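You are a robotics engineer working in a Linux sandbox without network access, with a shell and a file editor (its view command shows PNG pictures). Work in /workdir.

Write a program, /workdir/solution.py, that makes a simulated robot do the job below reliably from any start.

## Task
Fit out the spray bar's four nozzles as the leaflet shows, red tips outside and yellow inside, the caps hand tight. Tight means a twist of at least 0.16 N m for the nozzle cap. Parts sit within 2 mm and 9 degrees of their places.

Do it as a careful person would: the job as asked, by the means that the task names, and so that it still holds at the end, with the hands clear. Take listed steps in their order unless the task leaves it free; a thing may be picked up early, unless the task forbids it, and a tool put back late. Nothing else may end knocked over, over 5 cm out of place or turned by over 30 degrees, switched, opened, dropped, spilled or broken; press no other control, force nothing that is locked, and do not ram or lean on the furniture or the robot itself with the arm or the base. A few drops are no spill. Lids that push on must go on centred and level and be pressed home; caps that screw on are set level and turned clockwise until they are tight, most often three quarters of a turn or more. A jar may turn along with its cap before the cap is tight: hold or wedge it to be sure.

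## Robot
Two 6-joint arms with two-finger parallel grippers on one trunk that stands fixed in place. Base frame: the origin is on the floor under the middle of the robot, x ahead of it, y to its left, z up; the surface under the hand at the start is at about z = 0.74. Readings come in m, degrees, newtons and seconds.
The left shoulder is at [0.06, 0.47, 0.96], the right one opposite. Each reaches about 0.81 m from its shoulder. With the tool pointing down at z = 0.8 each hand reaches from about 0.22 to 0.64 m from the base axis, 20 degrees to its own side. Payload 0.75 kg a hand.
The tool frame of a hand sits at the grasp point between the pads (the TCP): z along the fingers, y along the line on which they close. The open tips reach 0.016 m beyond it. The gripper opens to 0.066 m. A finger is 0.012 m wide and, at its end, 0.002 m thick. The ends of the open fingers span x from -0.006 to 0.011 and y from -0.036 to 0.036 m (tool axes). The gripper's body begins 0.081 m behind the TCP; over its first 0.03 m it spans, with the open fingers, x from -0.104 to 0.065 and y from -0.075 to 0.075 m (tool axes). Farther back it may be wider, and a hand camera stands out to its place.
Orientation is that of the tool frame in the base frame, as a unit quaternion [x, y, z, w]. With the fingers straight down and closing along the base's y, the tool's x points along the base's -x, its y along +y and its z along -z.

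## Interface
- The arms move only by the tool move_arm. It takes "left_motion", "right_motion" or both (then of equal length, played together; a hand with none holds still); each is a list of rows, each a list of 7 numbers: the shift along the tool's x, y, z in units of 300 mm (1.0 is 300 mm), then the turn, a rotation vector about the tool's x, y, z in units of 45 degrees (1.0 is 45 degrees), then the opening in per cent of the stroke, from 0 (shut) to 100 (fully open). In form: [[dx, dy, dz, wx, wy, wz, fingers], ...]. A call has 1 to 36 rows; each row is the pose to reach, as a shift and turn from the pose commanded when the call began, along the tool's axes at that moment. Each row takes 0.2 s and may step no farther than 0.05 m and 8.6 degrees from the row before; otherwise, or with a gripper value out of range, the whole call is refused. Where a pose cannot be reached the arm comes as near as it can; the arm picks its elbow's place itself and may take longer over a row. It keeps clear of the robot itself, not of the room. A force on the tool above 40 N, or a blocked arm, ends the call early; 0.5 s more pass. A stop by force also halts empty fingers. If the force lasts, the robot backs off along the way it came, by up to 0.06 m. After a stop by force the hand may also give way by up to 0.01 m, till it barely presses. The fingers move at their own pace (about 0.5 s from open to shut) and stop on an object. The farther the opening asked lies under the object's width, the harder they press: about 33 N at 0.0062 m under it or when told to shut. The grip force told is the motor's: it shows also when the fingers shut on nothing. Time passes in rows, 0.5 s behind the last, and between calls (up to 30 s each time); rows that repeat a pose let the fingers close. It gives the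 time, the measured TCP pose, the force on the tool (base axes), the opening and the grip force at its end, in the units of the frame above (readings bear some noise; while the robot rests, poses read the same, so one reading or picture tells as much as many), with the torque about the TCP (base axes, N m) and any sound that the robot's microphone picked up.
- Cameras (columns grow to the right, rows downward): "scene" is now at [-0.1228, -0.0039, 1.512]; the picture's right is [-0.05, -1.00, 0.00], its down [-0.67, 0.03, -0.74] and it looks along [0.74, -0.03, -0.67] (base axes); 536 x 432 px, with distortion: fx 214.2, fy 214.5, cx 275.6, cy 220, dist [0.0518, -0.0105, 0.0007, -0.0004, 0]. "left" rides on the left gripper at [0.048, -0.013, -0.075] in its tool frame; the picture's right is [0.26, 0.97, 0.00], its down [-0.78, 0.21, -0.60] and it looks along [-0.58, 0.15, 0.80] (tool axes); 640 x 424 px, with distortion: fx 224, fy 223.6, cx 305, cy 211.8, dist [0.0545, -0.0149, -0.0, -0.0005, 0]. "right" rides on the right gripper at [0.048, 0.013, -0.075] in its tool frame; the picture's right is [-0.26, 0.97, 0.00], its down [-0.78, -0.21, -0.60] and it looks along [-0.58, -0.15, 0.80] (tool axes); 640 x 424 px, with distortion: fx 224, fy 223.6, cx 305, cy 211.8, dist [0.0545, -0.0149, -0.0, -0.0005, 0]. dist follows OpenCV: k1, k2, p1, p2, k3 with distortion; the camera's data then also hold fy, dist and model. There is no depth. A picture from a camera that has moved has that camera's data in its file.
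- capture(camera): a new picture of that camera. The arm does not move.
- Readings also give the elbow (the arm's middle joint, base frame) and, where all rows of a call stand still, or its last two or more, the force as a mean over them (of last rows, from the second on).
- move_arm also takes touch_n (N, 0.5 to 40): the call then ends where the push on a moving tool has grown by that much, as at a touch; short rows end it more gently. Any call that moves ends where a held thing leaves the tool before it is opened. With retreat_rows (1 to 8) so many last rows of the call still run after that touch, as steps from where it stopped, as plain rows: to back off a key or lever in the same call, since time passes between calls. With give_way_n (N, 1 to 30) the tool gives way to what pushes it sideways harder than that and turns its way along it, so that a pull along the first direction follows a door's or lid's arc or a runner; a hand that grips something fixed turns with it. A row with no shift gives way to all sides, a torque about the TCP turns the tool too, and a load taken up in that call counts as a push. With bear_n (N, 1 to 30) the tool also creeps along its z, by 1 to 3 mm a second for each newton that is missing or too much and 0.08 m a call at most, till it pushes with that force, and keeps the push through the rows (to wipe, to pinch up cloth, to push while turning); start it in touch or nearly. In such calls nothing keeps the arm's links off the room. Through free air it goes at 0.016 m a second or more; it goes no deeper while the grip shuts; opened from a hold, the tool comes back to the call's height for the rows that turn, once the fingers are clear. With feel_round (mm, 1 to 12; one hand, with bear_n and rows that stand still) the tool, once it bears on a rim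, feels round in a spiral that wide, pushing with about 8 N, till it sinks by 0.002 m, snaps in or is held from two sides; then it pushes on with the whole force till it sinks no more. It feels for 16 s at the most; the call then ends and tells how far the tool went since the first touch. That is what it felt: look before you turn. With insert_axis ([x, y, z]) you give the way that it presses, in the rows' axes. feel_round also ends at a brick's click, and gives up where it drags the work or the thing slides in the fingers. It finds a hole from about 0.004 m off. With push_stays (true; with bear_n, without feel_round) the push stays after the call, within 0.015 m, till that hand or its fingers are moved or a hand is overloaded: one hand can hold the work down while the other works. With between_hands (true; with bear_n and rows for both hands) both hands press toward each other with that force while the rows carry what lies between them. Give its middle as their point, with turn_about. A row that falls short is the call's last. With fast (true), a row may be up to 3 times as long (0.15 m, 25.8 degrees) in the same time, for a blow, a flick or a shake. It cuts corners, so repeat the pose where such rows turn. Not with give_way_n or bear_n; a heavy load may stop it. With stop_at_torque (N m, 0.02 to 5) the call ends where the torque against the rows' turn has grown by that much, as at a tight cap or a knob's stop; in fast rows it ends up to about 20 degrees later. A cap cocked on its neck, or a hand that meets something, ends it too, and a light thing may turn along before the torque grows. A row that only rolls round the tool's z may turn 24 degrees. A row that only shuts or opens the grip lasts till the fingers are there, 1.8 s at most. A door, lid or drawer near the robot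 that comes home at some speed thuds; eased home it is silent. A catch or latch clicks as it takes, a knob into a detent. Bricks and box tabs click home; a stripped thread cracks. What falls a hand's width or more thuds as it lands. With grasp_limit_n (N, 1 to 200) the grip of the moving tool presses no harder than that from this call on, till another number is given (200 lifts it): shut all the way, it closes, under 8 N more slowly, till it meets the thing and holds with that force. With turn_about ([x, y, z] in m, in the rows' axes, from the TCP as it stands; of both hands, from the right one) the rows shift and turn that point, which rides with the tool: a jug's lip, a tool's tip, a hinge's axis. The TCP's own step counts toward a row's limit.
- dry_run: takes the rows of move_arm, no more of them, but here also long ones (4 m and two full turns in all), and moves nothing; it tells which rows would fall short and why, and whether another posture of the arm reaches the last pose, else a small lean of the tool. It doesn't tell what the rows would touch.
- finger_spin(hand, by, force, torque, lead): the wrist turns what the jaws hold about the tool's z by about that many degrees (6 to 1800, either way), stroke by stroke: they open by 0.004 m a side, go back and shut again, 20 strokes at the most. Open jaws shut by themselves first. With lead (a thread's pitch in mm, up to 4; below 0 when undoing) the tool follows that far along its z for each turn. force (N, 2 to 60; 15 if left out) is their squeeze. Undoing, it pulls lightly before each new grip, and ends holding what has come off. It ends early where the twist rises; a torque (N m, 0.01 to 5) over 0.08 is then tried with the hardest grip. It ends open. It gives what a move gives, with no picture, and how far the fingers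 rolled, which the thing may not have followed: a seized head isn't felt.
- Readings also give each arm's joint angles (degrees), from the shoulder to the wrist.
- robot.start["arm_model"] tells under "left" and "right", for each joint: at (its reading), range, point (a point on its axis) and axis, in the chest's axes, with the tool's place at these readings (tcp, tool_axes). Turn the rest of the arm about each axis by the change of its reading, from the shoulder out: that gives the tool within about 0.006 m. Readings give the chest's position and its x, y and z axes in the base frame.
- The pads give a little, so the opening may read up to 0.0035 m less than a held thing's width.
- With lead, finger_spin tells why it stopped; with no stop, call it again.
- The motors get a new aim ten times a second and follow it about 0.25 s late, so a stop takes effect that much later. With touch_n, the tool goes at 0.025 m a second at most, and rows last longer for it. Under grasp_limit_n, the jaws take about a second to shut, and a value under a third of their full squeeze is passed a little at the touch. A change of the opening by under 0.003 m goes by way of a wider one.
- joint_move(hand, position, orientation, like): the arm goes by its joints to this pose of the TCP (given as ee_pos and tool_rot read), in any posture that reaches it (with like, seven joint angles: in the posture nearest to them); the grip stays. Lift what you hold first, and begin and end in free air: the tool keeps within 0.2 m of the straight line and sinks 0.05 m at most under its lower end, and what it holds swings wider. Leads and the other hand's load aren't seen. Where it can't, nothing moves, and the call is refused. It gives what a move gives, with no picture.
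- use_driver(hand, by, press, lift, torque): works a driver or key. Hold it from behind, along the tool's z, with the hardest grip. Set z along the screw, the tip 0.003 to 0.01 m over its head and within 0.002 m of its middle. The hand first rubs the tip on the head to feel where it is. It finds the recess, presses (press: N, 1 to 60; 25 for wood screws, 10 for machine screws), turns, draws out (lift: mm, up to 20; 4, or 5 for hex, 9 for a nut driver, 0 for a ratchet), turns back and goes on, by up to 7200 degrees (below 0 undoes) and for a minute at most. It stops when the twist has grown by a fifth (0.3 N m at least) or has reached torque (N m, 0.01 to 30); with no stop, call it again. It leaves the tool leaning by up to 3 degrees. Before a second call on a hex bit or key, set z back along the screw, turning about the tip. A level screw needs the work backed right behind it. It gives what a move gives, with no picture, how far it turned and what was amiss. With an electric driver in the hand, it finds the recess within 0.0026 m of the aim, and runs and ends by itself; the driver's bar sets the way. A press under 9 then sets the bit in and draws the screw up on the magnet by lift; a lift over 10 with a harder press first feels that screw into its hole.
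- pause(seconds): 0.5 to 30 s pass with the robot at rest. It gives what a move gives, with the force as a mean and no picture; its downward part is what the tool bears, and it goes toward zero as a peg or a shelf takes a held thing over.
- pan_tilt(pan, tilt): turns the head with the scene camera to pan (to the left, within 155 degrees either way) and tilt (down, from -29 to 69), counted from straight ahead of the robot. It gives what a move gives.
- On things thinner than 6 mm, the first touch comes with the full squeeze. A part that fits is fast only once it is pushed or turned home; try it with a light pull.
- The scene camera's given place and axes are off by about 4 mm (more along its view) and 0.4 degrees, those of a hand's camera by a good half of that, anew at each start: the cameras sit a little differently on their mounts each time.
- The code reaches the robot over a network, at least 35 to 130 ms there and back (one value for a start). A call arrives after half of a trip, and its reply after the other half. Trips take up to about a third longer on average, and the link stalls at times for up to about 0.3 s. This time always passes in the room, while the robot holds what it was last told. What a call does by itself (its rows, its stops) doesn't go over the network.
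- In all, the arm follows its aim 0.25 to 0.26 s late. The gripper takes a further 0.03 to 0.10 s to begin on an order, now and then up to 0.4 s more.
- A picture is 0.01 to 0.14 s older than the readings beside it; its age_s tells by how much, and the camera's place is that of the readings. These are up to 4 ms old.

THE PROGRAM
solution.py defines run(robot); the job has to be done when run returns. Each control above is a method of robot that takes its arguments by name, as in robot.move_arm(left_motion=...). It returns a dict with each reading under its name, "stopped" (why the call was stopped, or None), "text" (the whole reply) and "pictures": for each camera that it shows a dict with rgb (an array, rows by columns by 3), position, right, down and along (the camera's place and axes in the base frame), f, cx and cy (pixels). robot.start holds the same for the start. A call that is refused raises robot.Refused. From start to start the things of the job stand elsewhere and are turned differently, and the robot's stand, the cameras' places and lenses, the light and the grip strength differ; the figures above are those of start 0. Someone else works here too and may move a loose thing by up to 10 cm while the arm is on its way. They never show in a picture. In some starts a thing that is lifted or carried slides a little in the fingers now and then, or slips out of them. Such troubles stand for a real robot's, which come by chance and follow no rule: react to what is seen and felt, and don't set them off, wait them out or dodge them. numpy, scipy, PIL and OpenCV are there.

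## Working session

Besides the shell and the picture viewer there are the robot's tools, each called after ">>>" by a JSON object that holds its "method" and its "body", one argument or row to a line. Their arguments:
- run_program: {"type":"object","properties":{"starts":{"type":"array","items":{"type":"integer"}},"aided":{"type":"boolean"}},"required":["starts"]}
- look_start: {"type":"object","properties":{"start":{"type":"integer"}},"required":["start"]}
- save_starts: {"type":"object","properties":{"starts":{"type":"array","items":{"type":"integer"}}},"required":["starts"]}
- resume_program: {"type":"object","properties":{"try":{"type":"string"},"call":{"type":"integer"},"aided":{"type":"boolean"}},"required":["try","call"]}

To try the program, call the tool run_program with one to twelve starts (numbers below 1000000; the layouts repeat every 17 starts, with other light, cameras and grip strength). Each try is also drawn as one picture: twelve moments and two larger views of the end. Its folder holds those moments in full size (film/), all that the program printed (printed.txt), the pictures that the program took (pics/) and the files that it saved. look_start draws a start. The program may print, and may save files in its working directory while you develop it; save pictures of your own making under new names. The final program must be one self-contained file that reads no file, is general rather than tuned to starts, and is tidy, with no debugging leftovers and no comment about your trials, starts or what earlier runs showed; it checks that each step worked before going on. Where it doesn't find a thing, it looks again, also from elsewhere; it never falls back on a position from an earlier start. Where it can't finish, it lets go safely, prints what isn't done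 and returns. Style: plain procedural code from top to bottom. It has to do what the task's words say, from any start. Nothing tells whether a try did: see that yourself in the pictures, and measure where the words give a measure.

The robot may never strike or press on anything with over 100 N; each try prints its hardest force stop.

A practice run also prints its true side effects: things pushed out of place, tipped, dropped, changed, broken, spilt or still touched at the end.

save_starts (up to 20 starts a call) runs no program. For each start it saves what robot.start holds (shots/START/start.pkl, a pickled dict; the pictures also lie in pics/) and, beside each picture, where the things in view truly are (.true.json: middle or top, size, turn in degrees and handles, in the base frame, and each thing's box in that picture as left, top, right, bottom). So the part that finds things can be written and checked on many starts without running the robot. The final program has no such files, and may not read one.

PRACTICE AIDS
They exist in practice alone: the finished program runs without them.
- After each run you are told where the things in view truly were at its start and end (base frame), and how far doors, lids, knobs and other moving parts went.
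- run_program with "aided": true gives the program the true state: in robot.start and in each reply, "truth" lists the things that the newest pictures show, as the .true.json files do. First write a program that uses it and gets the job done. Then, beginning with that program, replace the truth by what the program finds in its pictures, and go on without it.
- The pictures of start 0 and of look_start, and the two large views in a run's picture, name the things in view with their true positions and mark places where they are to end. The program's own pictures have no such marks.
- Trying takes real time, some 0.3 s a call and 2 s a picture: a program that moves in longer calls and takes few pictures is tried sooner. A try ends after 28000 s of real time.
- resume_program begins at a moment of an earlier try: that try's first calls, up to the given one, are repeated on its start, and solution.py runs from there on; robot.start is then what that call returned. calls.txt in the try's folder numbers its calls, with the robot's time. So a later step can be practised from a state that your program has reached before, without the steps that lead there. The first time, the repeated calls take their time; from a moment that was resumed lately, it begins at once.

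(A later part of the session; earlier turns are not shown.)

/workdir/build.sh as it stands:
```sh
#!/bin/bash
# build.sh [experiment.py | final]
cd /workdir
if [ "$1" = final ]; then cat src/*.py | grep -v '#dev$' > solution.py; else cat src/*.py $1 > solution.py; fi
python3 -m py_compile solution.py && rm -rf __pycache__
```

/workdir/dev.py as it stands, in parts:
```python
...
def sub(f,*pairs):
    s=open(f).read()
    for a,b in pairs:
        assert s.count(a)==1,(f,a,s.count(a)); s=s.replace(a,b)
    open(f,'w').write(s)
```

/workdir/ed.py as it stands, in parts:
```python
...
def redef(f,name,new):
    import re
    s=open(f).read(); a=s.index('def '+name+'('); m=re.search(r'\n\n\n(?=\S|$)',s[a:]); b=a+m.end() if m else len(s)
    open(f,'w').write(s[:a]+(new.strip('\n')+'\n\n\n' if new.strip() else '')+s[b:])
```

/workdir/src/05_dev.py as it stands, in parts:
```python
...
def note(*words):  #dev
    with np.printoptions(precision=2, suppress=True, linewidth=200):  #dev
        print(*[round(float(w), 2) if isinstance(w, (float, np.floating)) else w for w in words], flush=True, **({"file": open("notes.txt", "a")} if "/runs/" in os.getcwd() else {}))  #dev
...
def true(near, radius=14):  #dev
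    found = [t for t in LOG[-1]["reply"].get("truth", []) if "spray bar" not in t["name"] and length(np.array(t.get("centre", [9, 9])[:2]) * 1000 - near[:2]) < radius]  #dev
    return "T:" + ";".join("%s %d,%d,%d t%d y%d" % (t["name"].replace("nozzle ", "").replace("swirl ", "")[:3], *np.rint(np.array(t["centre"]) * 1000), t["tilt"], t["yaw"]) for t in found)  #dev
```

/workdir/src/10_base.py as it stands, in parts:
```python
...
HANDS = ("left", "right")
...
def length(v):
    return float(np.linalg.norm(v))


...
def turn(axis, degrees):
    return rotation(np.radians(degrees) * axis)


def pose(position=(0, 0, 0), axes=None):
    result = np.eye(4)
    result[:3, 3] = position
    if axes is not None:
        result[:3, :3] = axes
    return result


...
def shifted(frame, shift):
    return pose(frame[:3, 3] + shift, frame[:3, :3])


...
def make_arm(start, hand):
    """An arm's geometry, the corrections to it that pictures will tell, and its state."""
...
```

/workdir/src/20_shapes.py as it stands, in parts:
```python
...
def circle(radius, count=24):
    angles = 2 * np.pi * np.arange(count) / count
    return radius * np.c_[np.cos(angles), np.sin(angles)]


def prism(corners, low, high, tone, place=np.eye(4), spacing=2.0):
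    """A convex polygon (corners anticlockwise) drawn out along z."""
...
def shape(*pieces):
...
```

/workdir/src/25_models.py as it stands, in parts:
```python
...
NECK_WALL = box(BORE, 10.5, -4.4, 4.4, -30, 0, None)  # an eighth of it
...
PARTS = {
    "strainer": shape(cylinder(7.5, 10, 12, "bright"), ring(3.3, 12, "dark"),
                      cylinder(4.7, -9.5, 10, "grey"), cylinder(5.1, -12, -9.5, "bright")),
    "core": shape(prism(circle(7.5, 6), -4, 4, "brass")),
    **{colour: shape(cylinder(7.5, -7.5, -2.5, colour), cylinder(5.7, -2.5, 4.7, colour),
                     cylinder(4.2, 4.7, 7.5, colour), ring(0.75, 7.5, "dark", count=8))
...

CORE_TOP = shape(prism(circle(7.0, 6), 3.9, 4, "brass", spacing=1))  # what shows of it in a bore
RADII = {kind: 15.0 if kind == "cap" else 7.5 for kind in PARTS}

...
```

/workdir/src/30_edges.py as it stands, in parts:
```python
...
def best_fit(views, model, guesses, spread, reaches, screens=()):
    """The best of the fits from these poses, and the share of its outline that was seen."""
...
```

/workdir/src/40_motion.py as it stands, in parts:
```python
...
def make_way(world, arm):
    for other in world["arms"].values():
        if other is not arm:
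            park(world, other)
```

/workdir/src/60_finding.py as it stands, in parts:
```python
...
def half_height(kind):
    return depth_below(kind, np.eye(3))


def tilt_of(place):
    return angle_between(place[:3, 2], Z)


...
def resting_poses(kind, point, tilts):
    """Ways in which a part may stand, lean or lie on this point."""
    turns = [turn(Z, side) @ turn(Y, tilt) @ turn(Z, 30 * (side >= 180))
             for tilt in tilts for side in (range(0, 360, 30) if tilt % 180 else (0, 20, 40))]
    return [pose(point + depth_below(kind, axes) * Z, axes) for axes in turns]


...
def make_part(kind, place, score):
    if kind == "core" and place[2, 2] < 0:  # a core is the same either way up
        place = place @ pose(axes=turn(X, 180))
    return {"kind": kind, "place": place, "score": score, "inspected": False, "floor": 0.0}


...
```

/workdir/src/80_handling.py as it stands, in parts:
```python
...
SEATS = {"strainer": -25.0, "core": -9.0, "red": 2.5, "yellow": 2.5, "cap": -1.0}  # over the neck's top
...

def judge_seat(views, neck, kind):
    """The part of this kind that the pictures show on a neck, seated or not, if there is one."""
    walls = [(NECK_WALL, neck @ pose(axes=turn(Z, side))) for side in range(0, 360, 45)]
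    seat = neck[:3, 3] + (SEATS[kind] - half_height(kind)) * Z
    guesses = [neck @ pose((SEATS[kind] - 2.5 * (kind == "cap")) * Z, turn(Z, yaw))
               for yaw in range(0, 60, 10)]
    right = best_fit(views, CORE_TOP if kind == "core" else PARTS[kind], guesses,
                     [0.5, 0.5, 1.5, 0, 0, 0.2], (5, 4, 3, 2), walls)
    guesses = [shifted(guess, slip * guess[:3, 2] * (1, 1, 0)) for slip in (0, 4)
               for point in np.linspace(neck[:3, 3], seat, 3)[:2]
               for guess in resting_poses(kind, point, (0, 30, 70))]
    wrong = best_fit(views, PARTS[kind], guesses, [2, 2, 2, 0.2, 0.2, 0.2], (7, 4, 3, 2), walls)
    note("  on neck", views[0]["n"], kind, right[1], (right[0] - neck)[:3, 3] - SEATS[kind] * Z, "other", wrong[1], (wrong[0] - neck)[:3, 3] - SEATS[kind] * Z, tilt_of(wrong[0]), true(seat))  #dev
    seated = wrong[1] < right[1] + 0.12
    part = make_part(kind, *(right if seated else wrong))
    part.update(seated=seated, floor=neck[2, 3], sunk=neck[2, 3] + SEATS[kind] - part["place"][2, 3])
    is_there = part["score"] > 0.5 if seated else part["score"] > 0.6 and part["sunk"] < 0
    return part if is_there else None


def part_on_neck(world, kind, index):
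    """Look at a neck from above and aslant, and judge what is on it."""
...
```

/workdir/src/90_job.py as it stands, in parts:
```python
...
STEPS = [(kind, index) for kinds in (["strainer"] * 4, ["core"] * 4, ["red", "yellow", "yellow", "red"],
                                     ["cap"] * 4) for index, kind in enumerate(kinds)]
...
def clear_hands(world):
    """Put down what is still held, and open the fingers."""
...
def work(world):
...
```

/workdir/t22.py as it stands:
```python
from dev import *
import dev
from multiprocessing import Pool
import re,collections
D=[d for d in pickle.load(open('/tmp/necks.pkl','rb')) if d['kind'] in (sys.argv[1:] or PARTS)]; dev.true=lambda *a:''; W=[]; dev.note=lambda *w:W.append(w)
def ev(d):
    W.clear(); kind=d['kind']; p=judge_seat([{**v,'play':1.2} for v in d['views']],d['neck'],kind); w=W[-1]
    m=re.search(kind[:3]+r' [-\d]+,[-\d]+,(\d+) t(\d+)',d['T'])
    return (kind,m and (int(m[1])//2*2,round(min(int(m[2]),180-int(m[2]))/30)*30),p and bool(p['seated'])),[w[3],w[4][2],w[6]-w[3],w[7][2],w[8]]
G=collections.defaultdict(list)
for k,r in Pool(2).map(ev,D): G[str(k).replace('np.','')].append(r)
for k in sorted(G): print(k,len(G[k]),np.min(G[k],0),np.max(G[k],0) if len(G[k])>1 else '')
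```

```bash
cd /workdir && cat src/40_motion.py src/50_looking.py
```

```text
# ---------------------------------------------------------------- motion

CLEAR_HEIGHT = TABLE_TOP + 112
BOARD_TO_LEAFLET = 165.0


def take_readings(world, reply):
    for hand, arm in world["arms"].items():
        rough = np.radians(reply[hand + "_joint angles"])[JOINTS]
        arm["q"] = refine_joints(arm, tool_pose(reply, hand), rough)
        arm["width"] = 1000 * reply[hand + "_grip_width"]


def between(start, end, shift_step, turn_step):
    """Evenly spaced poses that lead from one pose to another."""
    shift, swing = end[:3, 3] - start[:3, 3], rotation_vector(end[:3, :3] @ start[:3, :3].T)
    count = int(np.ceil(max(1, length(shift) / shift_step, length(swing) / turn_step)))
    return [pose(start[:3, 3] + part * shift, rotation(part * swing) @ start[:3, :3])
            for part in np.arange(1, count + 1) / count]


def send(world, arm, aims, opening, **options):
    """Command these tool poses, one after the other; tells whether the twist stopped the arm."""
    arm["opening"] = arm["opening"] if opening is None else float(opening)
    aims = [aim for ends in zip([arm["aim"], *aims], aims) for aim in between(*ends, 48, 0.145)]
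    for first in range(0, len(aims), 36):
        batch = aims[first:first + 36]
        rows = [[*(step[:3, 3] / 300).round(8).tolist(),
                 *(np.degrees(rotation_vector(step[:3, :3])) / 45).round(8).tolist(),
                 100 * arm["opening"] / STROKE] for step in inverse(arm["aim"]) @ np.array(batch)]
        reply = world["robot"].move_arm(**{arm["hand"] + "_motion": rows}, **options)
        take_readings(world, reply)
        arm["aim"] = batch[-1]
        trace(world, arm, "move", reply, options=options)  #dev
        hindrance = reply["stopped"] or next((key for key in reply if "out of reach" in key), None)
        if hindrance:
            note("HINDRANCE", hindrance, reply.get(hindrance))  #dev
            for each in world["arms"].values():
                each["way"], each["aim_known"] = np.zeros(6), False
                each["aim"] = forward(each, each["q"] + lag(each, each["q"]))[0]
            if "torque grew" in hindrance:
                return True
            raise RuntimeError(f"the robot reports: {hindrance}")
    return False


def set_fingers(world, arm, opening, **options):
    send(world, arm, [arm["aim"]], opening, **options)


def lag(arm, q):
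    """A joint's aim less its angle, by friction and sag; it depends on the way it last turned."""
    reach = length((apply(forward(arm, q)[0], -WRIST_TO_TOOL * Z) - arm["points"][1])[:2])
    friction = np.array([0.12, 0.0018 * reach, 0.43, 0.17, 0.17, 0.17])
    return np.radians(arm["way"] * friction - [0, 0.33 + friction[1] + arm["sag"], 0.45, 0, 0.05, 0])


def drive(world, arm, path, opening=None, sinking=False, **options):
    """Take the arm through these joint angles, each aim leading by the joint's lag."""
    if any(q is None for q in path):
        raise RuntimeError(f"a pose is out of the {arm['hand']} arm's reach")
    aims = []
    for previous, q in zip([arm["q"], *path], path):
        arm["way"] = np.clip(0.7 * arm["way"] + 1500 * (q - previous), -1, 1)
        arm["way"][1] = 1 if sinking else arm["way"][1]
        aims.append(forward(arm, q + lag(arm, q))[0])
    return send(world, arm, aims, opening, **options)


def steering(arm, point):
    """Turns of the shoulder and the wrist that shift a point of the hand by 1 mm along each axis."""
    tool, jacobian = forward(arm, arm["q"] + arm["offsets"])
    lever = apply(tool @ arm["end"], point) - tool[:3, 3]
    rows = np.vstack([jacobian[:3] + np.cross(jacobian[3:].T, lever).T, jacobian[5]])
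    turns = np.zeros((6, 3))
    turns[[1, 3, 4, 5]] = np.linalg.inv(rows[:, [1, 3, 4, 5]])[:, :3]
    return turns.T


def nudge(world, arm, point, shifts):
    """Take a point of the hand through small shifts. The shoulder, which sticks, never rises."""
    turns = steering(arm, point)
    steps = np.asarray(shifts) @ turns
    steps -= np.outer(np.minimum(steps[:, 1], 0) / turns[2, 1], turns[2])
    drive(world, arm, list(arm["q"] + steps), sinking=steps[-1, 1] > 0.0003)


def straight_path(arm, start, end, pace):
    """Joint angles along the straight way between two poses of the fingers' ends."""
    path = [solve_joints(arm, grip) for grip in between(start, end, pace, 0.08)]
    return [q for q in path if q is not None] or [arm["q"]]


def glide(world, arm, grip, opening=None, pace=15.0):
    drive(world, arm, straight_path(arm, grip_pose(arm), grip, pace), opening)


def kept_clear(world, arm, q):
    """The posture q, with the hand moved over the bar and the deck, and in front of the leaflet."""
    wall = np.inf if world["board"] is None else world["board"][0, 3] + BOARD_TO_LEAFLET
    for _ in range(2):
        corners = apply(grip_pose(arm, q), np.vstack([np.zeros(3), *HAND_BODY]))
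        floor = np.where(corners[:, 0] < DECK_FRONT + 25, DECK_TOP + 25, CLEAR_HEIGHT)
        shift = min(0, wall - corners[:, 0].max()) * X + max(0, (floor - corners[:, 2]).max()) * Z
        rows = forward(arm, q)[1][:3, :3]
        q = q + np.r_[np.linalg.solve(rows.T @ rows + 900 * np.eye(3), rows.T @ shift), 0, 0, 0]
    return q


def raised(grip):
    return shifted(grip, max(0.0, CLEAR_HEIGHT - grip[2, 3]) * Z)


def reset_aim(world, arm):
    """Rise into free air, and give the arm an aim that is known exactly."""
    if grip_pose(arm)[2, 3] < CLEAR_HEIGHT:
        glide(world, arm, shifted(raised(grip_pose(arm)), 10 * Z))
    aim = forward(arm, arm["q"] + lag(arm, arm["q"]))[0]
    reply = world["robot"].joint_move(
        hand=arm["hand"], position=(aim[:3, 3] / 1000).tolist(),
        orientation=Rotation.from_matrix(aim[:3, :3]).as_quat().tolist(),
        like=np.degrees(np.insert(arm["q"], 2, 0.0)).tolist())
    arm["aim"], arm["aim_known"] = aim, True
    before = grip_pose(arm)  #dev
    take_readings(world, reply)
    trace(world, arm, "joint", reply); note("reset", arm["hand"], (grip_pose(arm) - before)[:3, 3])  #dev


def travel(world, arm, grip, opening=None):
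    """Go up, over everything on the board, and straight down to this pose."""
    if solve_joints(arm, grip) is None:
        raise RuntimeError(f"a pose is out of the {arm['hand']} arm's reach")
    if not arm["aim_known"]:
        reset_aim(world, arm)
    here, arm["sag"] = grip_pose(arm), 0.0
    rise = straight_path(arm, here, raised(here), 20)
    descent = straight_path(arm, grip, raised(grip), 20)[::-1]
    change = descent[0] - rise[-1]
    ways = [kept_clear(world, arm, rise[-1] + part * change) for part in np.linspace(0, 1, 13)]
    steps = [inverse(forward(arm, a)[0]) @ forward(arm, b)[0] for a, b in zip(ways, ways[1:])]
    rows = np.cumsum([0] + [max(length(step[:3, 3]) / 28, length(rotation_vector(step[:3, :3])) / 0.09)
                            for step in steps])
    marks = np.linspace(0, rows[-1], int(rows[-1]) + 2)[1:-1]
    over = np.transpose([np.interp(marks, rows, joint) for joint in np.transpose(ways)])
    drive(world, arm, [*rise, *over, *descent, solve_joints(arm, grip)], opening)


def settle(world, arm, goal, point=np.zeros(3), tolerance=1.0):
    """Bring a point of the hand down to the goal in small steps; gives the error that is left."""
    for tries_left in range(5, -1, -1):
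        error = goal - apply(grip_pose(arm), point)
        if arm["way"][1] > 0.95:
            lead = refine_joints(arm, arm["aim"], arm["q"]) - arm["q"] - lag(arm, arm["q"])
            arm["sag"] = np.clip(arm["sag"] - np.degrees(lead[1]), -0.4, 0.5)
        if not tries_left or (length(error[:2]) < tolerance and error[2] > -1):
            world["settles"] = 5 - tries_left  #dev
            return error
        overshoot = np.clip(0.7 - 0.15 * error[2], 0.7, 2.3)
        count = 1 + int(length(error) / 3)
        nudge(world, arm, point, np.outer(np.arange(1, count + 1) / count, error + overshoot * Z))


def park(world, arm):
    """Go to the arm's own side, out of the other arm's way."""
    place = pose((330, 480 * SIDE[arm["hand"]], 960), hand_axes(180, 0))
    if length((grip_pose(arm) - place)[:3, 3]) > 40:
        travel(world, arm, place)


def make_way(world, arm):
    for other in world["arms"].values():
        if other is not arm:
            park(world, other)


# ---------------------------------------------------------------- looking and calibrating

def make_view(picture):
    free = np.zeros(picture["rgb"].shape[:2], np.uint8)
    free[3:-3, 3:-3] = 1
    return {"smooth": cv2.GaussianBlur(np.asarray(picture["rgb"], np.uint8), (0, 0), 0.7),
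            "lens": np.r_[picture["f"], picture["fy"], picture["cx"], picture["cy"], picture["dist"]],
            "camera": camera_pose(picture), "free": free}


def mask_fingers(arm, view, margin=5):
    view["free"][3:-3, 3:-3] = 1
    for side in (-1, 1):
        corners = apply(inverse(arm["camera"]), on_finger(FINGER_HULL, view["width"], side))
        hull = cv2.convexHull(np.rint(project(view["lens"], corners)).astype(np.int32))
        cv2.fillConvexPoly(view["free"], hull, 0)
        cv2.polylines(view["free"], [hull], True, 0, margin)


def look(world, arm):
    """A picture from this hand, placed by the arm's readings."""
    reply = world["robot"].capture(camera=arm["hand"])
    view = make_view(reply["pictures"][arm["hand"]])
    view.update(hand=arm["hand"], q=arm["q"], width=arm["width"], camera=true_camera(arm, arm["q"]))
    mask_fingers(arm, view)
    trace(world, arm, "look", reply, view=view)  #dev
    return view


def find_board(world):
    """The board's pose from the head camera: the greenest rectangle of its size."""
    view = make_view(world["robot"].capture(camera="scene")["pictures"]["scene"])
    world["calls"] += 1  #dev
    height, step = TABLE_TOP + BOARD_THICK, 4.0
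    grid = np.stack([*np.mgrid[100:900:step, -700:700:step], np.full((200, 350), height)], axis=-1)
    colours = np.log(10.0 + sample(view["smooth"], pixels_of(view, grid)))
    green = np.clip(colours[..., 1] - colours[..., 0], -0.3, 0.3).astype(np.float32)
    offsets = np.stack([*np.mgrid[-55:56, -95:96], np.zeros((111, 191))], axis=-1) * step
    found = []
    for yaw in range(-12, 13):
        beyond = (np.abs((offsets @ turn(Z, yaw))[..., :2]) - BOARD_HALF).max(axis=-1)
        pattern = (-np.sign(beyond) * (np.abs(beyond) < 25)).astype(np.float32)
        scores = cv2.filter2D(green, -1, pattern / np.abs(pattern).sum())
        best = np.unravel_index(scores.argmax(), scores.shape)
        found.append((scores[best], pose(grid[best], turn(Z, yaw))))
    score, board = max(found, key=lambda item: item[0])
    note("board", score, board[:3, 3], board[1, 0])  #dev
    if score < 0.03:
        raise RuntimeError("the board was not seen")
    return board


def calibrate_fingers(arm, views):
    """Find where the hand's camera sits from where it sees the ends of the open fingers."""
    blend = {"smooth": sum(view["smooth"] / np.float32(len(views)) for view in views),
             "lens": views[0]["lens"], "camera": arm["camera"],
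             "free": np.ones_like(views[0]["free"])}
    guesses = [pose((x, y, z)) for x in (-4, 0, 4) for y in (-4, 0, 4) for z in (-5, 0, 5)]
    place, score = best_fit([blend], finger_edges(np.median([view["width"] for view in views])),
                            guesses, [3, 3, 3, 0, 0, 0], (10, 6, 3, 2))
    note("fingers", arm["hand"], place[:3, 3], score)  #dev
    if score < 0.6:
        raise RuntimeError("the fingers were not seen")
    arm["camera"] = inverse(place) @ arm["camera"]
    for view in views:
        mask_fingers(arm, view)


def arm_rows(arm, q, match):
    """Pixels that edges move with errors in the arm's base, its joints and its hand."""
    tool, jacobian = forward(arm, q + arm["offsets"])
    grip = grip_pose(arm, q)
    return -np.c_[twist_rows(match, arm["points"][1]), twist_rows(match, tool[:3, 3]) @ jacobian,
                  twist_rows(match, grip[:3, 3]) @ block_diag(grip[:3, :3], grip[:3, :3])]


def calibrate_arms(world, views):
    """Fit the errors in each arm's geometry, and the board's place, to the pictures."""
    state, board = np.zeros(39), world["board"]
    spread = ([1.5] * 3 + [0.01] * 3 + [0.05] * 6 + [1] * 3 + [0.005] * 3) * 2 + [4, 4, 0.01]
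    for reach in (36, 24, 14, 9, 6, 4, 3, 3, None):
        for arm, errors in zip(world["arms"].values(), state[:36].reshape(2, 6, 3)):
            shoulder = arm["points"][1]
            arm["base"] = pose(shoulder + errors[0], rotation(errors[1])) @ pose(-shoulder)
            arm["offsets"] = errors[2:4].flatten()
            arm["end"] = pose(FINGERTIP + errors[4], rotation(errors[5]))
        world["board"] = pose(board[:3, 3] + (*state[36:38], 0),
                              rotation(state[38] * Z) @ board[:3, :3])
        world["bar"] = world["board"] @ BAR_ON_BOARD
        if reach is None:
            break
        rows, matches = [], []
        for view in views:
            arm, column = world["arms"][view["hand"]], 18 * HANDS.index(view["hand"])
            view["camera"] = true_camera(arm, view["q"])
            for model, place in ((BOARD, world["board"]), (BAR, world["bar"])):
                match = match_edges(view, model, place, reach)
                match["clear"] *= (reach < 10) | (model["tone"][match["chosen"]] == "green")
                block = np.zeros((len(match["offset"]), len(state)))
                block[:, column:column + 18] = arm_rows(arm, view["q"], match)
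                block[:, 36:] = twist_rows(match, world["board"][:3, 3])[:, [0, 1, 5]]
                rows.append(block)
                matches.append(match)
        match = joined(matches)
        state += robust_step(np.vstack(rows), match["offset"], 0.6 / reach * match["clear"], state,
                             spread, reach / 3)
    note("calibration", (state * (([1] * 3 + [57.3] * 9 + [1] * 3 + [57.3] * 3) * 2 + [1, 1, 57.3])).round(1), agreement(match, 2).mean(), agreement(match, .7).mean())  #dev
    if agreement(match, 2).mean() < 0.35:
        raise RuntimeError("the pictures do not fit the board")


def place_camera(world, view):
    """Correct the camera's pose by the edges of the board and the bar."""
    state = np.zeros(6)
    for reach in (6, 3, 2):
        eye = view["camera"][:3, 3]
        matches = [match_edges(view, BOARD, world["board"], reach),
                   match_edges(view, BAR, world["bar"], reach)]
        match = joined(matches)
        step = robust_step(-twist_rows(match, eye), match["offset"], 0.3 * match["clear"], state,
                           [1.2] * 3 + [0.004] * 3, reach / 3)
        state += step
        view["camera"] = pose(eye + step[:3], rotation(step[3:]) @ view["camera"][:3, :3])
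    view["fit"] = state * [1, 1, 1, 57.3, 57.3, 57.3], agreement(match).sum()  #dev


def sight(world, arm):
    """A picture placed by the board and the bar, with the way from it to the arm's own reckoning."""
    view = look(world, arm)
    place_camera(world, view)
    view["to_arm"] = true_camera(arm, view["q"]) @ inverse(view["camera"])
    return view


def viewpoint(arm, point, preferred, lean=30.0):
    """An easy pose with the fingers' ends at the point, its heading near the preferred one."""
    choices = []
    for heading in range(0, 360, 15):
        grip = pose(point, hand_axes(preferred + heading, lean))
        room = length((apply(grip, (-60, 0, -130)) - arm["points"][1])[:2])
        if room > 190 and ease(arm, solve_joints(arm, grip)) > 8:
            choices.append((min(heading, 360 - heading), grip))
    return min(choices, key=lambda choice: choice[0])[1] if choices else None


def survey(world, arm):
    """Pictures of this arm's side of the table from many postures."""
    views, side = [], SIDE[arm["hand"]]
    for x, height, swing, across in ((-185, 125, 40, (-110, 10, 130, 250, 370)),
                                     (-60, 150, 180, (420, 300, 180)),
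                                     (40, 125, -35, (420, 290, 160, 40)),
                                     (-70, 125, -30, (-100, 20, 170))):
        for y in across:
            point = np.array([world["board"][0, 3] + x, side * y, TABLE_TOP + height])
            reach = (point - arm["points"][1]) * (1, 1, 0)
            point += unit(reach) * max(0.0, 260 - length(reach))
            grip = viewpoint(arm, point, bearing(arm, point) + side * swing)
            if grip is not None:
                travel(world, arm, grip, STROKE)
                views.append(look(world, arm))
    park(world, arm)
    return views
```

```bash
cd /workdir && cat src/60_finding.py src/70_planning.py
```

```text
# ---------------------------------------------------------------- finding the parts

CELL = 1.5
LEAST_SCORE = 0.33  # share of a part's outline that has to show

# What marks a part in a map from above: the map's height over the ground, a mix of its colours,
# the size of the spot, the radius at which the spot has ended, and its least strength.
CUES = [
    (("red",), 6, (1, -1.3, 0.3), 2.5, 13, 0.15),
    (("blue",), 6, (-0.5, -0.5, 1), 2.5, 13, 0.15),
    (("yellow", "core"), 6, (0.3, 0.7, -1), 2.5, 13, 0.1),
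    (("cap",), 6, (0.3, -1.3, 1), 6, 23, 0.015),
    (("strainer",), 24, (-0.33, -0.33, -0.33), 1, 5.5, 0.15),
    (("strainer",), 6, (0.53, -0.53, 1), 2.5, 16, 0.12),
]


def on_board(world, points):
    return apply(inverse(world["board"]), points)


def beyond_board(world, points):
    return (np.abs(on_board(world, points)[..., :2]) - BOARD_HALF).max(axis=-1)


def ground(world, points, margin=0.0):
    """The height of the board or the table under these points."""
    return TABLE_TOP + BOARD_THICK * (beyond_board(world, points) < margin)


def board_screen(world):
    return [(BOARD["solids"][0], world["board"])]


def depth_below(kind, axes):
    """How far a part that is turned like this reaches down from its middle."""
    return -(PARTS[kind]["rows"][:, 0] @ axes[2]).min()


def half_height(kind):
    return depth_below(kind, np.eye(3))


def tilt_of(place):
    return angle_between(place[:3, 2], Z)


def colour_map(views, grid):
    """The mean logarithmic colour that the pictures show at these points, and how many do."""
    total, weights, counts = 0.0, 1e-6, 0
    for view in views:
        pixels, rays = pixels_of(view, grid), grid - view["camera"][:3, 3]
        distance = np.linalg.norm(rays, axis=-1)
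        seen = is_free(view, pixels) & (rays[..., 2] < -0.6 * distance)
        weight = (seen * (200 / distance) ** 3)[..., None]
        total = total + weight * np.log(15.0 + sample(view["smooth"], pixels))
        weights, counts = weights + weight, counts + seen
    return (total / weights).astype(np.float32), counts


def spots(values, size, radius, least):
    """The cells that stand out from nearly all of a ring around them, strongest first."""
    cells = np.stack(np.indices(values.shape)[::-1], axis=-1)
    fine = cv2.GaussianBlur(values, (0, 0), min(size, 2) / CELL)
    around = np.sort([sample(fine, cells + offset) for offset in circle(radius / CELL, 12)], axis=0)
    strength = cv2.GaussianBlur(values, (0, 0), size / CELL) - around[-3]
    strength = cv2.GaussianBlur(strength, (0, 0), 0.5 * size / CELL)
    peaks = np.argwhere((strength == cv2.dilate(strength, np.ones((13, 13)))) & (strength > least))
    return sorted(map(tuple, peaks), key=lambda peak: -strength[peak])


def resting_poses(kind, point, tilts):
    """Ways in which a part may stand, lean or lie on this point."""
    turns = [turn(Z, side) @ turn(Y, tilt) @ turn(Z, 30 * (side >= 180))
             for tilt in tilts for side in (range(0, 360, 30) if tilt % 180 else (0, 20, 40))]
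    return [pose(point + depth_below(kind, axes) * Z, axes) for axes in turns]


def nearest_views(views, point, count):
    seeing = [view for view in views if is_free(view, pixels_of(view, point))]
    return sorted(seeing, key=lambda view: length(view["camera"][:3, 3] - point))[:count]


def make_part(kind, place, score):
    if kind == "core" and place[2, 2] < 0:  # a core is the same either way up
        place = place @ pose(axes=turn(X, 180))
    return {"kind": kind, "place": place, "score": score, "inspected": False, "floor": 0.0}


def identify(world, views, kinds, point):
    """The part of one of these kinds that best explains what the pictures show on this point.

    Unless it may lean on the board's edge, a part most likely stands level. A core's outline
    fits a yellow tip better than the other way round, so the tip is given a lead.
    """
    fits, may_lean = [], -3 < beyond_board(world, point) < 20
    for kind in kinds:
        for tilts, play, favour in (((0, 180), 0.0, 0.01 if may_lean else 0.12), ((40, 90, 140), 0.2, 0)):
            ends = (-8, 0, 8) if play and kind == "strainer" else (0,)
            guesses = [guess @ pose(end * Z) for guess in resting_poses(kind, point, tilts)
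                       for end in ends if not end or abs(guess[2, 2]) < 0.1]
            spread = [3, 3, 2 if play else 0.15, play, play, 0.2]
            place, score = best_fit(views, PARTS[kind], guesses, spread, (6, 4, 3, 2),
                                    board_screen(world))
            fits.append((score + favour + 0.06 * (kind == "yellow"), make_part(kind, place, score)))
    return max(fits, key=lambda fit: fit[0])[1]


def find_parts(world, views):
    """The loose parts that the pictures show."""
    cells = np.stack(np.mgrid[-205:170:CELL, -600:560:CELL], axis=-1)
    grid = apply(world["board"], np.dstack([cells, np.zeros(cells.shape[:2])]))
    grid[..., 2] = ground(world, grid, 1.0)
    maps = {height: colour_map(views, grid + height * Z) for height in (6, 24)}
    covered = cv2.erode(np.uint8(maps[6][1] >= 2), np.ones((11, 11))) > 0
    for x, y, halves in ((0, 0, (10, 150)), (22, 0, (36, 15)), *[(*n[:2, 3], (18, 18)) for n in NECKS]):
        covered &= (np.abs(cells - BAR_ON_BOARD[:2, 3] - (x, y)) > halves).any(axis=-1)
    for holder in HOLDERS:
        covered &= np.linalg.norm(cells - holder[:2, 3], axis=-1) > 11
    parts = []
    for kinds, height, mix, size, edge, least in CUES:
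        for cell in spots(maps[height][0] @ np.float32(mix), size, edge, least):
            taken = any(length((part["place"][:3, 3] - grid[cell])[:2]) < RADII[part["kind"]] + 4
                        for part in parts)
            if covered[cell] and not taken:
                part = identify(world, nearest_views(views, grid[cell] + 6 * Z, 6), kinds, grid[cell])
                if part["score"] > LEAST_SCORE + 0.1:
                    parts.append(part)
    return parts


def take_stock(world):
    """Look the table over with both hands: calibrate the arms, find the board and the parts."""
    make_way(world, None)
    world["board"], views = find_board(world), []
    for arm in world["arms"].values():
        own = survey(world, arm)
        calibrate_fingers(arm, own)
        views += own
    calibrate_arms(world, views)
    for view in views:
        place_camera(world, view)
    world["parts"] = find_parts(world, views)
    note("parts", *["%s %.2f t%d" % (p["kind"][:3], p["score"], tilt_of(p["place"])) for p in world["parts"]])  #dev


def views_around(world, arm, point, heading):
    """Close, slanting pictures of a point from the sides that the arm can reach."""
    views = []
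    for side in heading + np.arange(0, 360, 90):
        for lean in (-15, 0, 15, 30):
            axes = hand_axes(side, lean)
            line_of_sight = axes @ unit(np.array([-0.3, 0.0, 1.0]))
            eye = point + line_of_sight * (point[2] - CLEAR_HEIGHT - 80) / -line_of_sight[2]
            grip = pose(eye - axes @ arm["camera"][:3, 3], axes)
            grip[2, 3] = max(grip[2, 3], CLEAR_HEIGHT)
            if ease(arm, solve_joints(arm, grip)) > 4 and headroom(world, arm, grip, STROKE) > 0:
                travel(world, arm, grip, STROKE)
                views.append(sight(world, arm))
                break
    return views


def inspect(world, arm, part):
    """Find from close by how a part stands or lies."""
    centre = part["place"][:3, 3]
    make_way(world, arm)
    views = views_around(world, arm, centre, azimuth(part["place"][:3, 2]) + 20)
    if len(views) > 1:
        part.update(identify(world, views, [part["kind"]], np.r_[centre[:2], ground(world, centre)]))
    part["inspected"] = True
    note("  inspect", part["kind"], [v["n"] for v in views], part["score"], part["place"][:3, 3], "tilt", tilt_of(part["place"]), azimuth(part["place"][:3, 2]), true(centre))  #dev


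# ---------------------------------------------------------------- planning grasps

# Over a part's middle: where the fingers end if it stands, and where they pinch it if it lies.
GRIP_END = {"strainer": 8.0, "core": 1.0, "red": 0.0, "yellow": 0.0, "cap": -1.0}
PINCH = {"strainer": 10.0, "core": 1.5, "red": 1.5, "yellow": 1.5, "cap": 3.0}
SLANT = {"strainer": 0, "core": -8, "red": -8, "yellow": -8, "cap": 0}  # as it enters a neck
TOPPLE = {"strainer": 9, "core": 35, "red": 28, "yellow": 28, "cap": 35}  # it rights itself from here
LEAN_RANGE = (-45, 40)


def hand_pieces(width):
    return [on_finger(FINGER, width, side) for side in (-1, 1)] + HAND_BODY


def headroom(world, arm, grip, width):
    """How far the hand keeps from the ground, the things beside the board, and the robot."""
    corners = apply(grip, np.vstack(hand_pieces(width)))
    away = np.linalg.norm(corners - grip[:3, 3], axis=1)
    ahead, beside, _ = on_board(world, corners).T
    floor = ground(world, corners, -2.0)
    floor[(np.abs(beside) > BOARD_HALF[1] + 90) & (away > 70) & (ahead > -BOARD_HALF[0])] += 30
    floor[corners[:, 0] < DECK_FRONT] = DECK_TOP
    floor[ahead > BOARD_TO_LEAFLET] = 1200
    from_shoulder = np.linalg.norm((corners - arm["points"][1])[:, :2], axis=1).min()
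    return min((corners[:, 2] - floor - 0.04 * np.maximum(away - 25, 0)).min(), from_shoulder - 150)


def obstacles(world, point, but=None):
    """Points on the edges of all that stands near this point."""
    things = [(BOARD, world["board"])]
    things += [(PARTS[part["kind"]], part["place"]) for part in world["parts"] if part is not but]
    points = np.vstack([apply(place, solid["rows"][:, 0])
                        for model, place in things for solid in model["solids"]])
    return points[np.linalg.norm(points - point, axis=1) < 220]


def clearance(grip, width, points):
    """How far the hand keeps from these points, less a margin that grows toward the wrist."""
    points = apply(inverse(grip), points)
    margin = 0.04 * np.maximum(np.linalg.norm(points, axis=1) - 25, 0)
    planes = [ConvexHull(piece).equations for piece in hand_pieces(width)]
    return min(((points @ plane[:, :3].T + plane[:, 3]).max(axis=1) - margin).min(initial=50.0)
               for plane in planes)


def reach_ease(arm, grip):
    """The ease of a pose and of the way straight down to it."""
    return min(ease(arm, solve_joints(arm, end)) for end in (grip, raised(grip)))


def merit(world, arm, grip, width, points):
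    """How good a pose is to take or leave a part in; minus infinity if it can't be taken."""
    if headroom(world, arm, grip, width) < 0.5 or (easy := reach_ease(arm, grip)) < 3:
        return -np.inf
    room = clearance(grip, width, points)
    return 0.3 * min(easy, 15) + 1.5 * min(room, 5) + 8 * min(room - 2, 0)


def is_level(part):
    return not 20 < tilt_of(part["place"]) < 160


def lowest_corner(grip):
    return apply(grip, FINGER_END)[:, 2].min()


def grasp_on(part, grasp):
    """The pose in which the fingers' ends pinch the end of the part that is toward the hand.

    A grasp is the hand's heading and lean, and by how much it keeps ahead of the part's middle.
    """
    (heading, lean, ahead), place, kind = grasp, part["place"], part["kind"]
    axes, middle = hand_axes(heading, lean), place[:3, 3] + ahead * turn(Z, heading) @ X
    if is_level(part):
        grip = pose(middle + GRIP_END[kind] * Z, axes) @ pose(np.clip(lean / 4, -5, 5) * X)
    else:
        toward_hand = -np.sign(place[:3, 2] @ axes[:, 2]) * place[:3, 2]
        grip = pose(middle + PINCH[kind] * toward_hand, axes) @ pose(3.5 * Z)
    floor = max(part["floor"], place[2, 3] - depth_below(kind, place[:3, :3]))
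    return shifted(grip, max(0.0, floor + 1.3 - lowest_corner(grip)) * Z)


def lean_to_stand(part, heading, lean):
    """The hand's lean at which the part, once taken like this, is upright."""
    axis = part["place"][:3, 2] @ turn(Z, heading)
    return wrapped(lean - np.degrees(np.arctan2(-axis[0], axis[2])))


def open_width(kind):
    return 2 * RADII[kind] + 13


def plan_grasp(world, arm, part, leans, shifts=(0,)):
    """The best grasp with one of these leans and shifts, and its merit."""
    place, kind, choices = part["place"], part["kind"], [(-np.inf, ())]
    points = obstacles(world, place[:3, 3], part)
    headings = range(0, 360, 15) if is_level(part) else azimuth(place[:3, 2]) + np.r_[0:360:7.5]
    for heading, lean, ahead in product(headings, leans, shifts):
        skew = abs(90 - angle_between(turn(Z, heading) @ Y, place[:3, 2]))
        if skew > 24:
            continue
        upright = lean_to_stand(part, heading, lean)
        beyond = abs(upright - np.clip(upright, *LEAN_RANGE))
        grip = grasp_on(part, (heading, lean, ahead))
        misses = sum(length((grip - other) / (1, 1, 1, 20)) < 1 for other in arm["missed"])
        cost = (0.15 * skew + 0.06 * abs(lean - 32) + 0.7 * abs(ahead) + 4 * misses
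                + 0.15 * beyond + 3 * (beyond > TOPPLE[kind]))
        choices.append((merit(world, arm, grip, open_width(kind), points) - cost,
                        (heading, lean, ahead)))
    return max(choices)


def neck_top(world, index):
    return (world["bar"] @ NECKS[index])[:3, 3]


def neck_heading(world, arm, index, lean):
    """The ease and heading of the best posture over a neck, with the camera on top."""
    top = neck_top(world, index)
    headings = bearing(arm, top) + np.array([-35, -25, -15, 15, 25, 35])
    return max((reach_ease(arm, pose(top + 3 * Z, hand_axes(heading, lean)) @ pose(2 * X)), heading)
               for heading in headings)


def fitting_leans(world, arm, kind, index):
    """The leans with which this arm may take an upright part so as to fit it on this neck."""
    return [lean for lean in (24, 32, 37, 41)
            if neck_heading(world, arm, index, lean + SLANT[kind])[0] > 3]


def free_spots(world, wanted):
    """Points on the front of the board, those with most room and near the wanted one first."""
    cells = np.mgrid[-120:11:13, -285:286:15, 0:1].reshape(3, -1).T
    points = apply(world["board"], cells)
    points = points[np.argsort(np.linalg.norm(points - wanted, axis=1))[:150]]
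    others = obstacles(world, points[0])[:, :2]
    value = [min(np.linalg.norm(others - point[:2], axis=1).min(), 45) - 0.08 * length(point - wanted)
             for point in points]
    return points[np.argsort(value)[::-1]]


def plan_release(world, arm, kind, held, wanted, taker=None, leans=()):
    """Where to set a held part down: upright if the hand can lean so far, else on its side.

    A part that ends upright is put where the taker, if there is one, can take it with these leans.
    """
    upright = np.degrees(np.arctan2(held[0, 2], -held[2, 2]))
    lean = np.clip(upright, *LEAN_RANGE)
    stands = abs(upright - lean) < TOPPLE[kind]
    if not stands:
        lean = np.clip(upright - 90 * np.sign(upright), *LEAN_RANGE)
    for spot in free_spots(world, wanted)[:40]:
        points, choices = obstacles(world, spot), []
        for swing in range(0, 360, 20) if stands else (-100, -80, 80, 100):
            axes = hand_axes(bearing(arm, spot) + swing, lean)
            place = pose(spot + depth_below(kind, axes @ held[:3, :3]) * Z, axes @ held[:3, :3])
            grip = place @ inverse(held)
            grip = shifted(grip, max(0.0, spot[2] + 1 - lowest_corner(grip)) * Z)
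            choices.append((merit(world, arm, grip, open_width(kind), points), grip, place))
        value, grip, place = max(choices, key=lambda choice: choice[0])
        part = make_part(kind, pose(spot + half_height(kind) * Z) if stands else place, 1.0)
        if value > 6 and not (stands and taker and plan_grasp(world, taker, part, leans)[0] < 6):
            return grip, part
    raise RuntimeError(f"there is no room to set a {kind} down")
```

```bash
cd /workdir && cat > p1.py <<'E'
from ed import *
sub('src/25_models.py',('CORE_TOP = shape(prism(circle(7.0, 6), 3.9, 4, "brass", spacing=1))  # what shows of it in a bore\n',''),('}\n\nRADII','}\nRADII'))
redef('src/80_handling.py','judge_seat','''
def judge_seat(views, neck, kind):
    """The part of this kind that the pictures show on a neck, seated or not, if there is one."""
    walls = [(NECK_WALL, neck @ pose(axes=turn(Z, side))) for side in range(0, 360, 45)]
    guesses = [neck @ pose((SEATS[kind] - 2.5 * (kind == "cap")) * Z, turn(Z, yaw))
               for yaw in range(0, 60, 10)]
    right = best_fit(views, PARTS[kind], guesses, [0.5, 0.5, 1.5, 0, 0, 0.2], (5, 4, 3, 2), walls)
    if kind == "core":
        guesses = resting_poses(kind, neck[:3, 3] - 4 * Z, (0, 30))
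    else:
        guesses = [shifted(guess, slip * guess[:3, 2] * (1, 1, 0)) for slip in (0, 4)
                   for depth in (0, (half_height(kind) - SEATS[kind]) / 2)
                   for guess in resting_poses(kind, neck[:3, 3] - depth * Z, (0, 30, 70))]
    wrong = best_fit(views, PARTS[kind], guesses, [2, 2, 2, 0.2, 0.2, 0.2], (7, 4, 3, 2), walls)
    note("  on neck", views[0]["n"], kind, right[1], (right[0] - neck)[:3, 3] - SEATS[kind] * Z, "other", wrong[1], (wrong[0] - neck)[:3, 3] - SEATS[kind] * Z, tilt_of(wrong[0]), true(neck[:3, 3]))  #dev
    seated = wrong[1] < right[1] + 0.12
    part = make_part(kind, *(right if seated else wrong))
    part.update(seated=seated, floor=neck[2, 3], sunk=neck[2, 3] + SEATS[kind] - part["place"][2, 3])
    is_there = part["score"] > 0.5 if seated else part["score"] > 0.6 and part["sunk"] < 0
    return part if is_there else None
''')
E
python3 p1.py && cat dev.py && ls /tmp/necks.pkl && time python3 t22.py
```

```text
import os
os.environ['OMP_NUM_THREADS']='1'; os.environ['OPENBLAS_NUM_THREADS']='1'
import glob,pickle,sys,time,json
for _f in sorted(glob.glob('/workdir/src/*.py')): exec(compile(open(_f).read(),_f,'exec'))
np.set_printoptions(precision=2,suppress=True,linewidth=170)
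def draw(view,matches,scale=2,crop=None,gain=1.3):
    im=np.clip(view['rgb'][:,:,::-1]*gain,0,255).astype(np.uint8); x0=y0=0
    if crop is not None:
        x0,y0,w,h=[int(v) for v in crop]; im=cv2.getRectSubPix(im,(w,h),(x0+(w-1)/2,y0+(h-1)/2))
    im=cv2.resize(im,None,fx=scale,fy=scale,interpolation=cv2.INTER_CUBIC)
    for m in matches:
        if not len(m['points']): continue
        for p,a in zip(pixels_of(view,m['points']),agreement(m)):
            cv2.circle(im,(int((p[0]-x0+.5)*scale),int((p[1]-y0+.5)*scale)),1,(0,255,0) if a>0.4 else (255,0,255),-1)
    return im
def tile(ims,cols,out='v/a.png'):
    h=max(i.shape[0] for i in ims); w=max(i.shape[1] for i in ims); M=np.zeros(((len(ims)+cols-1)//cols*h,cols*w,3),np.uint8)
    for k,i in enumerate(ims): M[k//cols*h:k//cols*h+i.shape[0],k%cols*w:k%cols*w+i.shape[1]]=i
    cv2.imwrite('/workdir/'+out,M)
def lens_of(p): return np.r_[p['f'],p['fy'],p['cx'],p['cy'],p['dist']]
def read_log(run):
    L=[]
    with open(run+'/log.pkl','rb') as f:
        while True:
            try: L.append(pickle.load(f))
            except Exception: break
    return L
def run_dir(key):
    return sorted(glob.glob(f'/workdir/runs/*{key}'))[-1] if not os.path.isdir(key) else key
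def load_views(run,world=None,only=None):
    L=[e for e in read_log(run) if e['kind']=='look']
    files=sorted([f for f in glob.glob(run+'/pics/*.png') if not f.endswith('scene.png') and not os.path.basename(f).startswith('000_')],key=lambda f:int(os.path.basename(f).split('_')[0]))[-len(L):]
    V=[]
    for e,f in zip(L,files):
        if only is not None and e['n'] not in only: continue
        v=dict(e['view']); v['file']=f; v['rgb']=cv2.imread(f)[:,:,::-1].copy(); v['smooth']=cv2.GaussianBlur(v['rgb'],(0,0),.7); v['free']=np.zeros((424,640),np.uint8)
        if world is not None:
            a=world['arms'][v['hand']]; v['camera']=true_camera(a,v['q']); mask_fingers(a,v); place_camera(world,v)
        V.append(v)
    return V
def truths(s):
    th={}
    for d in glob.glob('/workdir/shots/*'):
        if int(d.split('/')[-1])%17!=s%17: continue
        for c in ['scene','left','right']:
            for t in json.load(open(f'{d}/pics/000_{c}.true.json'))['things']: th[(t['name'],tuple(np.round(t['centre'],2)))]=t
    return list(th.values())
def closeup(v,c,half=25,step=.3,matches=()):
    e=v['camera'][:3,3]; d=unit(c-e); a=unit(np.cross(d,Z+.01*X)); b=np.cross(d,a)
    g=np.mgrid[-half:half:step,-half:half:step]; G=c+g[0][...,None]*b+g[1][...,None]*a
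    im=cv2.remap(cv2.imread(v['file']),pixels_of(v,G).astype(np.float32),None,cv2.INTER_CUBIC)
    for m in matches:
        for p,ok in zip(m['points'],agreement(m)):
            p=e+(p-e)*((c-e)@d)/((p-e)@d)-c
            cv2.circle(im,(int((p@a+half)/step),int((p@b+half)/step)),1,(0,255,0) if ok>.4 else (255,0,255),-1)
    return im

def sub(f,*pairs):
    s=open(f).read()
    for a,b in pairs:
        assert s.count(a)==1,(f,a,s.count(a)); s=s.replace(a,b)
    open(f,'w').write(s)
/tmp/necks.pkl
('cap', (802, 0), True) 15 [ 0.61 -4.84 -0.18 -4.11  0.6 ] [ 0.83 -3.17  0.05  7.48 23.82]
('cap', (808, 0), True) 13 [ 0.65 -0.54 -0.02 -0.27  0.55] [0.86 1.38 0.03 1.51 4.11]
('cap', (810, 0), False) 1 [ 0.37 -3.62  0.44  4.96 13.5 ] 
('cap', (810, 30), False) 1 [ 0.39  0.74  0.32  4.65 20.08] 
('cap', (812, 30), False) 8 [ 0.31 -5.07  0.37  4.67 21.47] [ 0.37 -1.46  0.45  5.85 28.76]
('cap', None, None) 11 [ 0.27 -4.82  0.02  9.83 72.48] [ 0.39 -1.75  0.19 24.04 80.86]
('core', (800, 0), True) 33 [ 0.65 -0.43 -0.2   7.86  0.74] [ 0.78  1.72  0.02 11.05 32.43]
('core', (802, 60), False) 2 [ 0.6   1.22  0.13  7.41 13.41] [ 0.6   1.32  0.14  7.66 22.37]
('core', (802, 60), True) 1 [ 0.63  2.04  0.02  6.87 10.  ] 
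('core', (804, 60), False) 1 [ 0.55 -0.13  0.15  7.86 43.01] 
('core', (804, 60), True) 1 [0.55 0.81 0.06 9.54 3.96] 
('core', (804, 90), True) 1 [ 0.63  0.68 -0.01  5.96  7.21] 
('core', (806, 30), False) 1 [ 0.63  4.31  0.18  8.97 37.83] 
('core', (808, 30), False) 5 [ 0.49  3.73  0.17  8.29 29.97] [ 0.63  4.95  0.23  9.59 46.31]
('core', (808, 60), False) 1 [ 0.61  3.27  0.17  8.09 51.15] 
('core', (810, 0), None) 3 [ 0.12 -0.82  0.05 10.36 22.1 ] [ 0.42  1.07  0.32 11.28 36.48]
('core', None, None) 13 [ 0.33 -3.28 -0.22  7.78  3.79] [ 0.47  1.55  0.12 15.8  45.62]
('red', (802, 0), True) 1 [ 0.62 -2.62 -0.01  0.51 16.39] 
('red', (810, 0), True) 18 [ 0.72 -0.16 -0.06  1.    0.87] [ 0.86  2.31  0.06  3.62 13.4 ]
('red', (812, 60), True) 1 [ 0.51 -0.52  0.06  1.29 66.28] 
('red', None, None) 6 [ 0.18 -1.    0.    1.9   5.87] [ 0.23  0.93  0.04  4.79 22.05]
('strainer', (784, 0), True) 59 [ 0.68 -1.57 -0.41 12.57 10.64] [ 0.78  0.43 -0.24 34.48 94.93]
('strainer', (814, 90), False) 1 [ 0.25 -0.07  0.37 28.76 75.93] 
('strainer', None, None) 1 [ 0.29  0.36  0.13 16.   95.7 ] 
('yellow', (810, 0), True) 14 [ 0.77  0.21 -0.05  1.08  0.05] [0.9  1.41 0.05 2.96 2.48]
('yellow', (812, 60), False) 1 [ 0.53  1.17  0.17  2.68 66.04] 
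('yellow', (818, 30), False) 1 [ 0.4   2.25  0.44  6.07 25.37] 
('yellow', None, None) 9 [ 0.13 -2.78 -0.05  3.14 17.4 ] [ 0.44  0.57  0.19  7.52 91.16]
real	1m37.990s
user	3m6.705s
sys	0m2.626s
```

```bash
cd /workdir && cat > t30.py <<'E'
from dev import *
import dev
from multiprocessing import Pool
import re,collections
D=pickle.load(open('/tmp/necks.pkl','rb')); dev.true=lambda *a:''; W=[]; dev.note=lambda *w:W.append(w)
def ev(d):
    W.clear(); kind=d['kind']; 
    m=re.search(kind[:3]+r' [-\d]+,[-\d]+,(\d+) t(\d+)',d['T'])
    if m and min(int(m[2]),180-int(m[2]))<15: return None
    p=judge_seat([{**v,'play':1.2} for v in d['views']],d['neck'],kind); w=W[-1]
    return (kind,str(m and (int(m[1]),int(m[2])))),np.array([w[3],w[6],w[7][2],w[8],length(w[7][:2])])
for r in sorted([r for r in Pool(2).map(ev,D) if r],key=lambda r:r[0]): 
    if r[1][1]>.45: print(*r)
E
time python3 t30.py
```

```text
('cap', '(811, 20)') [ 0.39  0.7   4.65 20.08  2.2 ]
('cap', '(812, 22)') [ 0.36  0.76  5.15 21.47  3.05]
('cap', '(812, 23)') [ 0.33  0.73  5.29 23.19  1.59]
('cap', '(812, 24)') [ 0.33  0.74  4.67 23.85  3.74]
('cap', '(812, 24)') [ 0.34  0.75  5.22 24.22  1.93]
('cap', '(812, 26)') [ 0.34  0.74  5.85 26.25  3.22]
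('cap', '(812, 26)') [ 0.31  0.76  5.44 26.38  3.2 ]
('cap', '(812, 27)') [ 0.32  0.74  5.59 26.75  3.58]
('cap', '(812, 29)') [ 0.37  0.73  5.51 28.76  3.98]
('cap', 'None') [ 0.32  0.51 21.73 77.46  4.17]
('cap', 'None') [ 0.31  0.46 10.58 73.29  2.67]
('cap', 'None') [ 0.36  0.46 24.04 77.92  5.44]
('cap', 'None') [ 0.39  0.48 23.62 77.9   5.24]
('cap', 'None') [ 0.32  0.46  9.98 74.24  2.36]
('core', '(803, 45)') [ 0.6   0.73  7.41 22.37  0.69]
('core', '(803, 45)') [ 0.63  0.65  6.87 10.    0.71]
('core', '(803, 46)') [ 0.6   0.74  7.66 13.41  0.24]
('core', '(804, 47)') [0.55 0.61 9.54 3.96 0.25]
('core', '(804, 56)') [ 0.55  0.7   7.86 43.01  0.67]
('core', '(804, 84)') [0.63 0.62 5.96 7.21 1.54]
('core', '(806, 30)') [ 0.63  0.8   8.97 37.83  0.72]
('core', '(809, 26)') [ 0.63  0.82  8.29 29.97  0.38]
('core', '(809, 26)') [ 0.57  0.77  9.59 38.49  0.72]
('core', '(809, 26)') [ 0.58  0.76  8.29 32.98  0.48]
('core', '(809, 28)') [ 0.49  0.65  9.04 35.54  0.77]
('core', '(809, 33)') [ 0.59  0.82  8.37 46.31  0.2 ]
('core', '(809, 52)') [ 0.61  0.78  8.09 51.15  0.56]
('core', 'None') [ 0.41  0.52 10.22 36.74  2.39]
('core', 'None') [ 0.42  0.53  9.87 37.36  2.14]
('core', 'None') [ 0.4   0.49  9.65 36.38  1.66]
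('red', '(813, 68)') [ 0.51  0.57  1.29 66.28  4.89]
('strainer', '(814, 88)') [ 0.25  0.62 28.76 75.93  2.46]
('yellow', '(813, 69)') [ 0.53  0.7   2.68 66.04  4.61]
('yellow', '(818, 25)') [ 0.4   0.84  6.07 25.37  4.81]
real	0m29.975s
user	0m51.714s
sys	0m2.685s
```

```bash
cd /workdir && cat > p1.py <<'E'
from ed import *
sub('src/80_handling.py',('seated = wrong[1] < right[1] + 0.12\n','seated = wrong[1] < right[1] + (0.12 if right[1] > 0.58 else 0.04)\n'),
('part["score"] > 0.6 and part["sunk"] < 0','part["score"] > 0.56 and part["sunk"] < 0'))
redef('src/90_job.py','run','''
def withdraw(world):
    """Put down what is held, and take both hands away from the work."""
    for _ in range(3):
        try:
            clear_hands(world)
            return make_way(world, None)
        except (RuntimeError, world["robot"].Refused) as trouble:
            print(f"The hands are not yet clear, as {trouble}.")


def run(robot):
    world = {"robot": robot, "arms": {hand: make_arm(robot.start, hand) for hand in HANDS},
             "board": None, "parts": [], "surveyed": False, "done": 0}
    world["calls"] = 0  #dev
    world.update(globals().get("EXTRA", {}))  #dev
    work(world)
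    withdraw(world)
    for kind, index in STEPS[world["done"]:]:
        print(f"Not done: the {kind} of nozzle {index + 1} from the left.")
    if world["done"] == len(STEPS):
        print("All four nozzles are fitted out, and their caps are tight.")
''')
E
python3 p1.py && ./build.sh && tail -45 src/90_job.py | head -30
```

```text
                keep(world, "t%d" % world["done"]); note("call", world["calls"])  #dev
            if not world["neck_visited"]:
                bring_part(world, kind, index, count)
            if world["neck_visited"] and check_neck(world, kind, index):
                return True
        except (RuntimeError, world["robot"].Refused) as trouble:
            print(f"Looking again, as {trouble}.")
            note("TROUBLE", trouble); world["troubles"] = world.get("troubles", 0) + 1  #dev
            if world["troubles"] > world.get("patience", 4): return False  #dev
            world["surveyed"] = False
    return False


def work(world):
    for number, (kind, index) in enumerate(STEPS):
        if number < world["done"] or number >= world.get("until", 99): continue  #dev
        note("STEP", number, kind, index, "call", world["calls"], "time", world.get("time")); keep(world, "s%d" % number)  #dev
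        if not do_step(world, kind, index, sum(other == kind for other, _ in STEPS[number:])):
            return
        world["done"] += 1


def withdraw(world):
    """Put down what is held, and take both hands away from the work."""
    for _ in range(3):
        try:
            clear_hands(world)
            return make_way(world, None)
        except (RuntimeError, world["robot"].Refused) as trouble:
            print(f"The hands are not yet clear, as {trouble}.")
```

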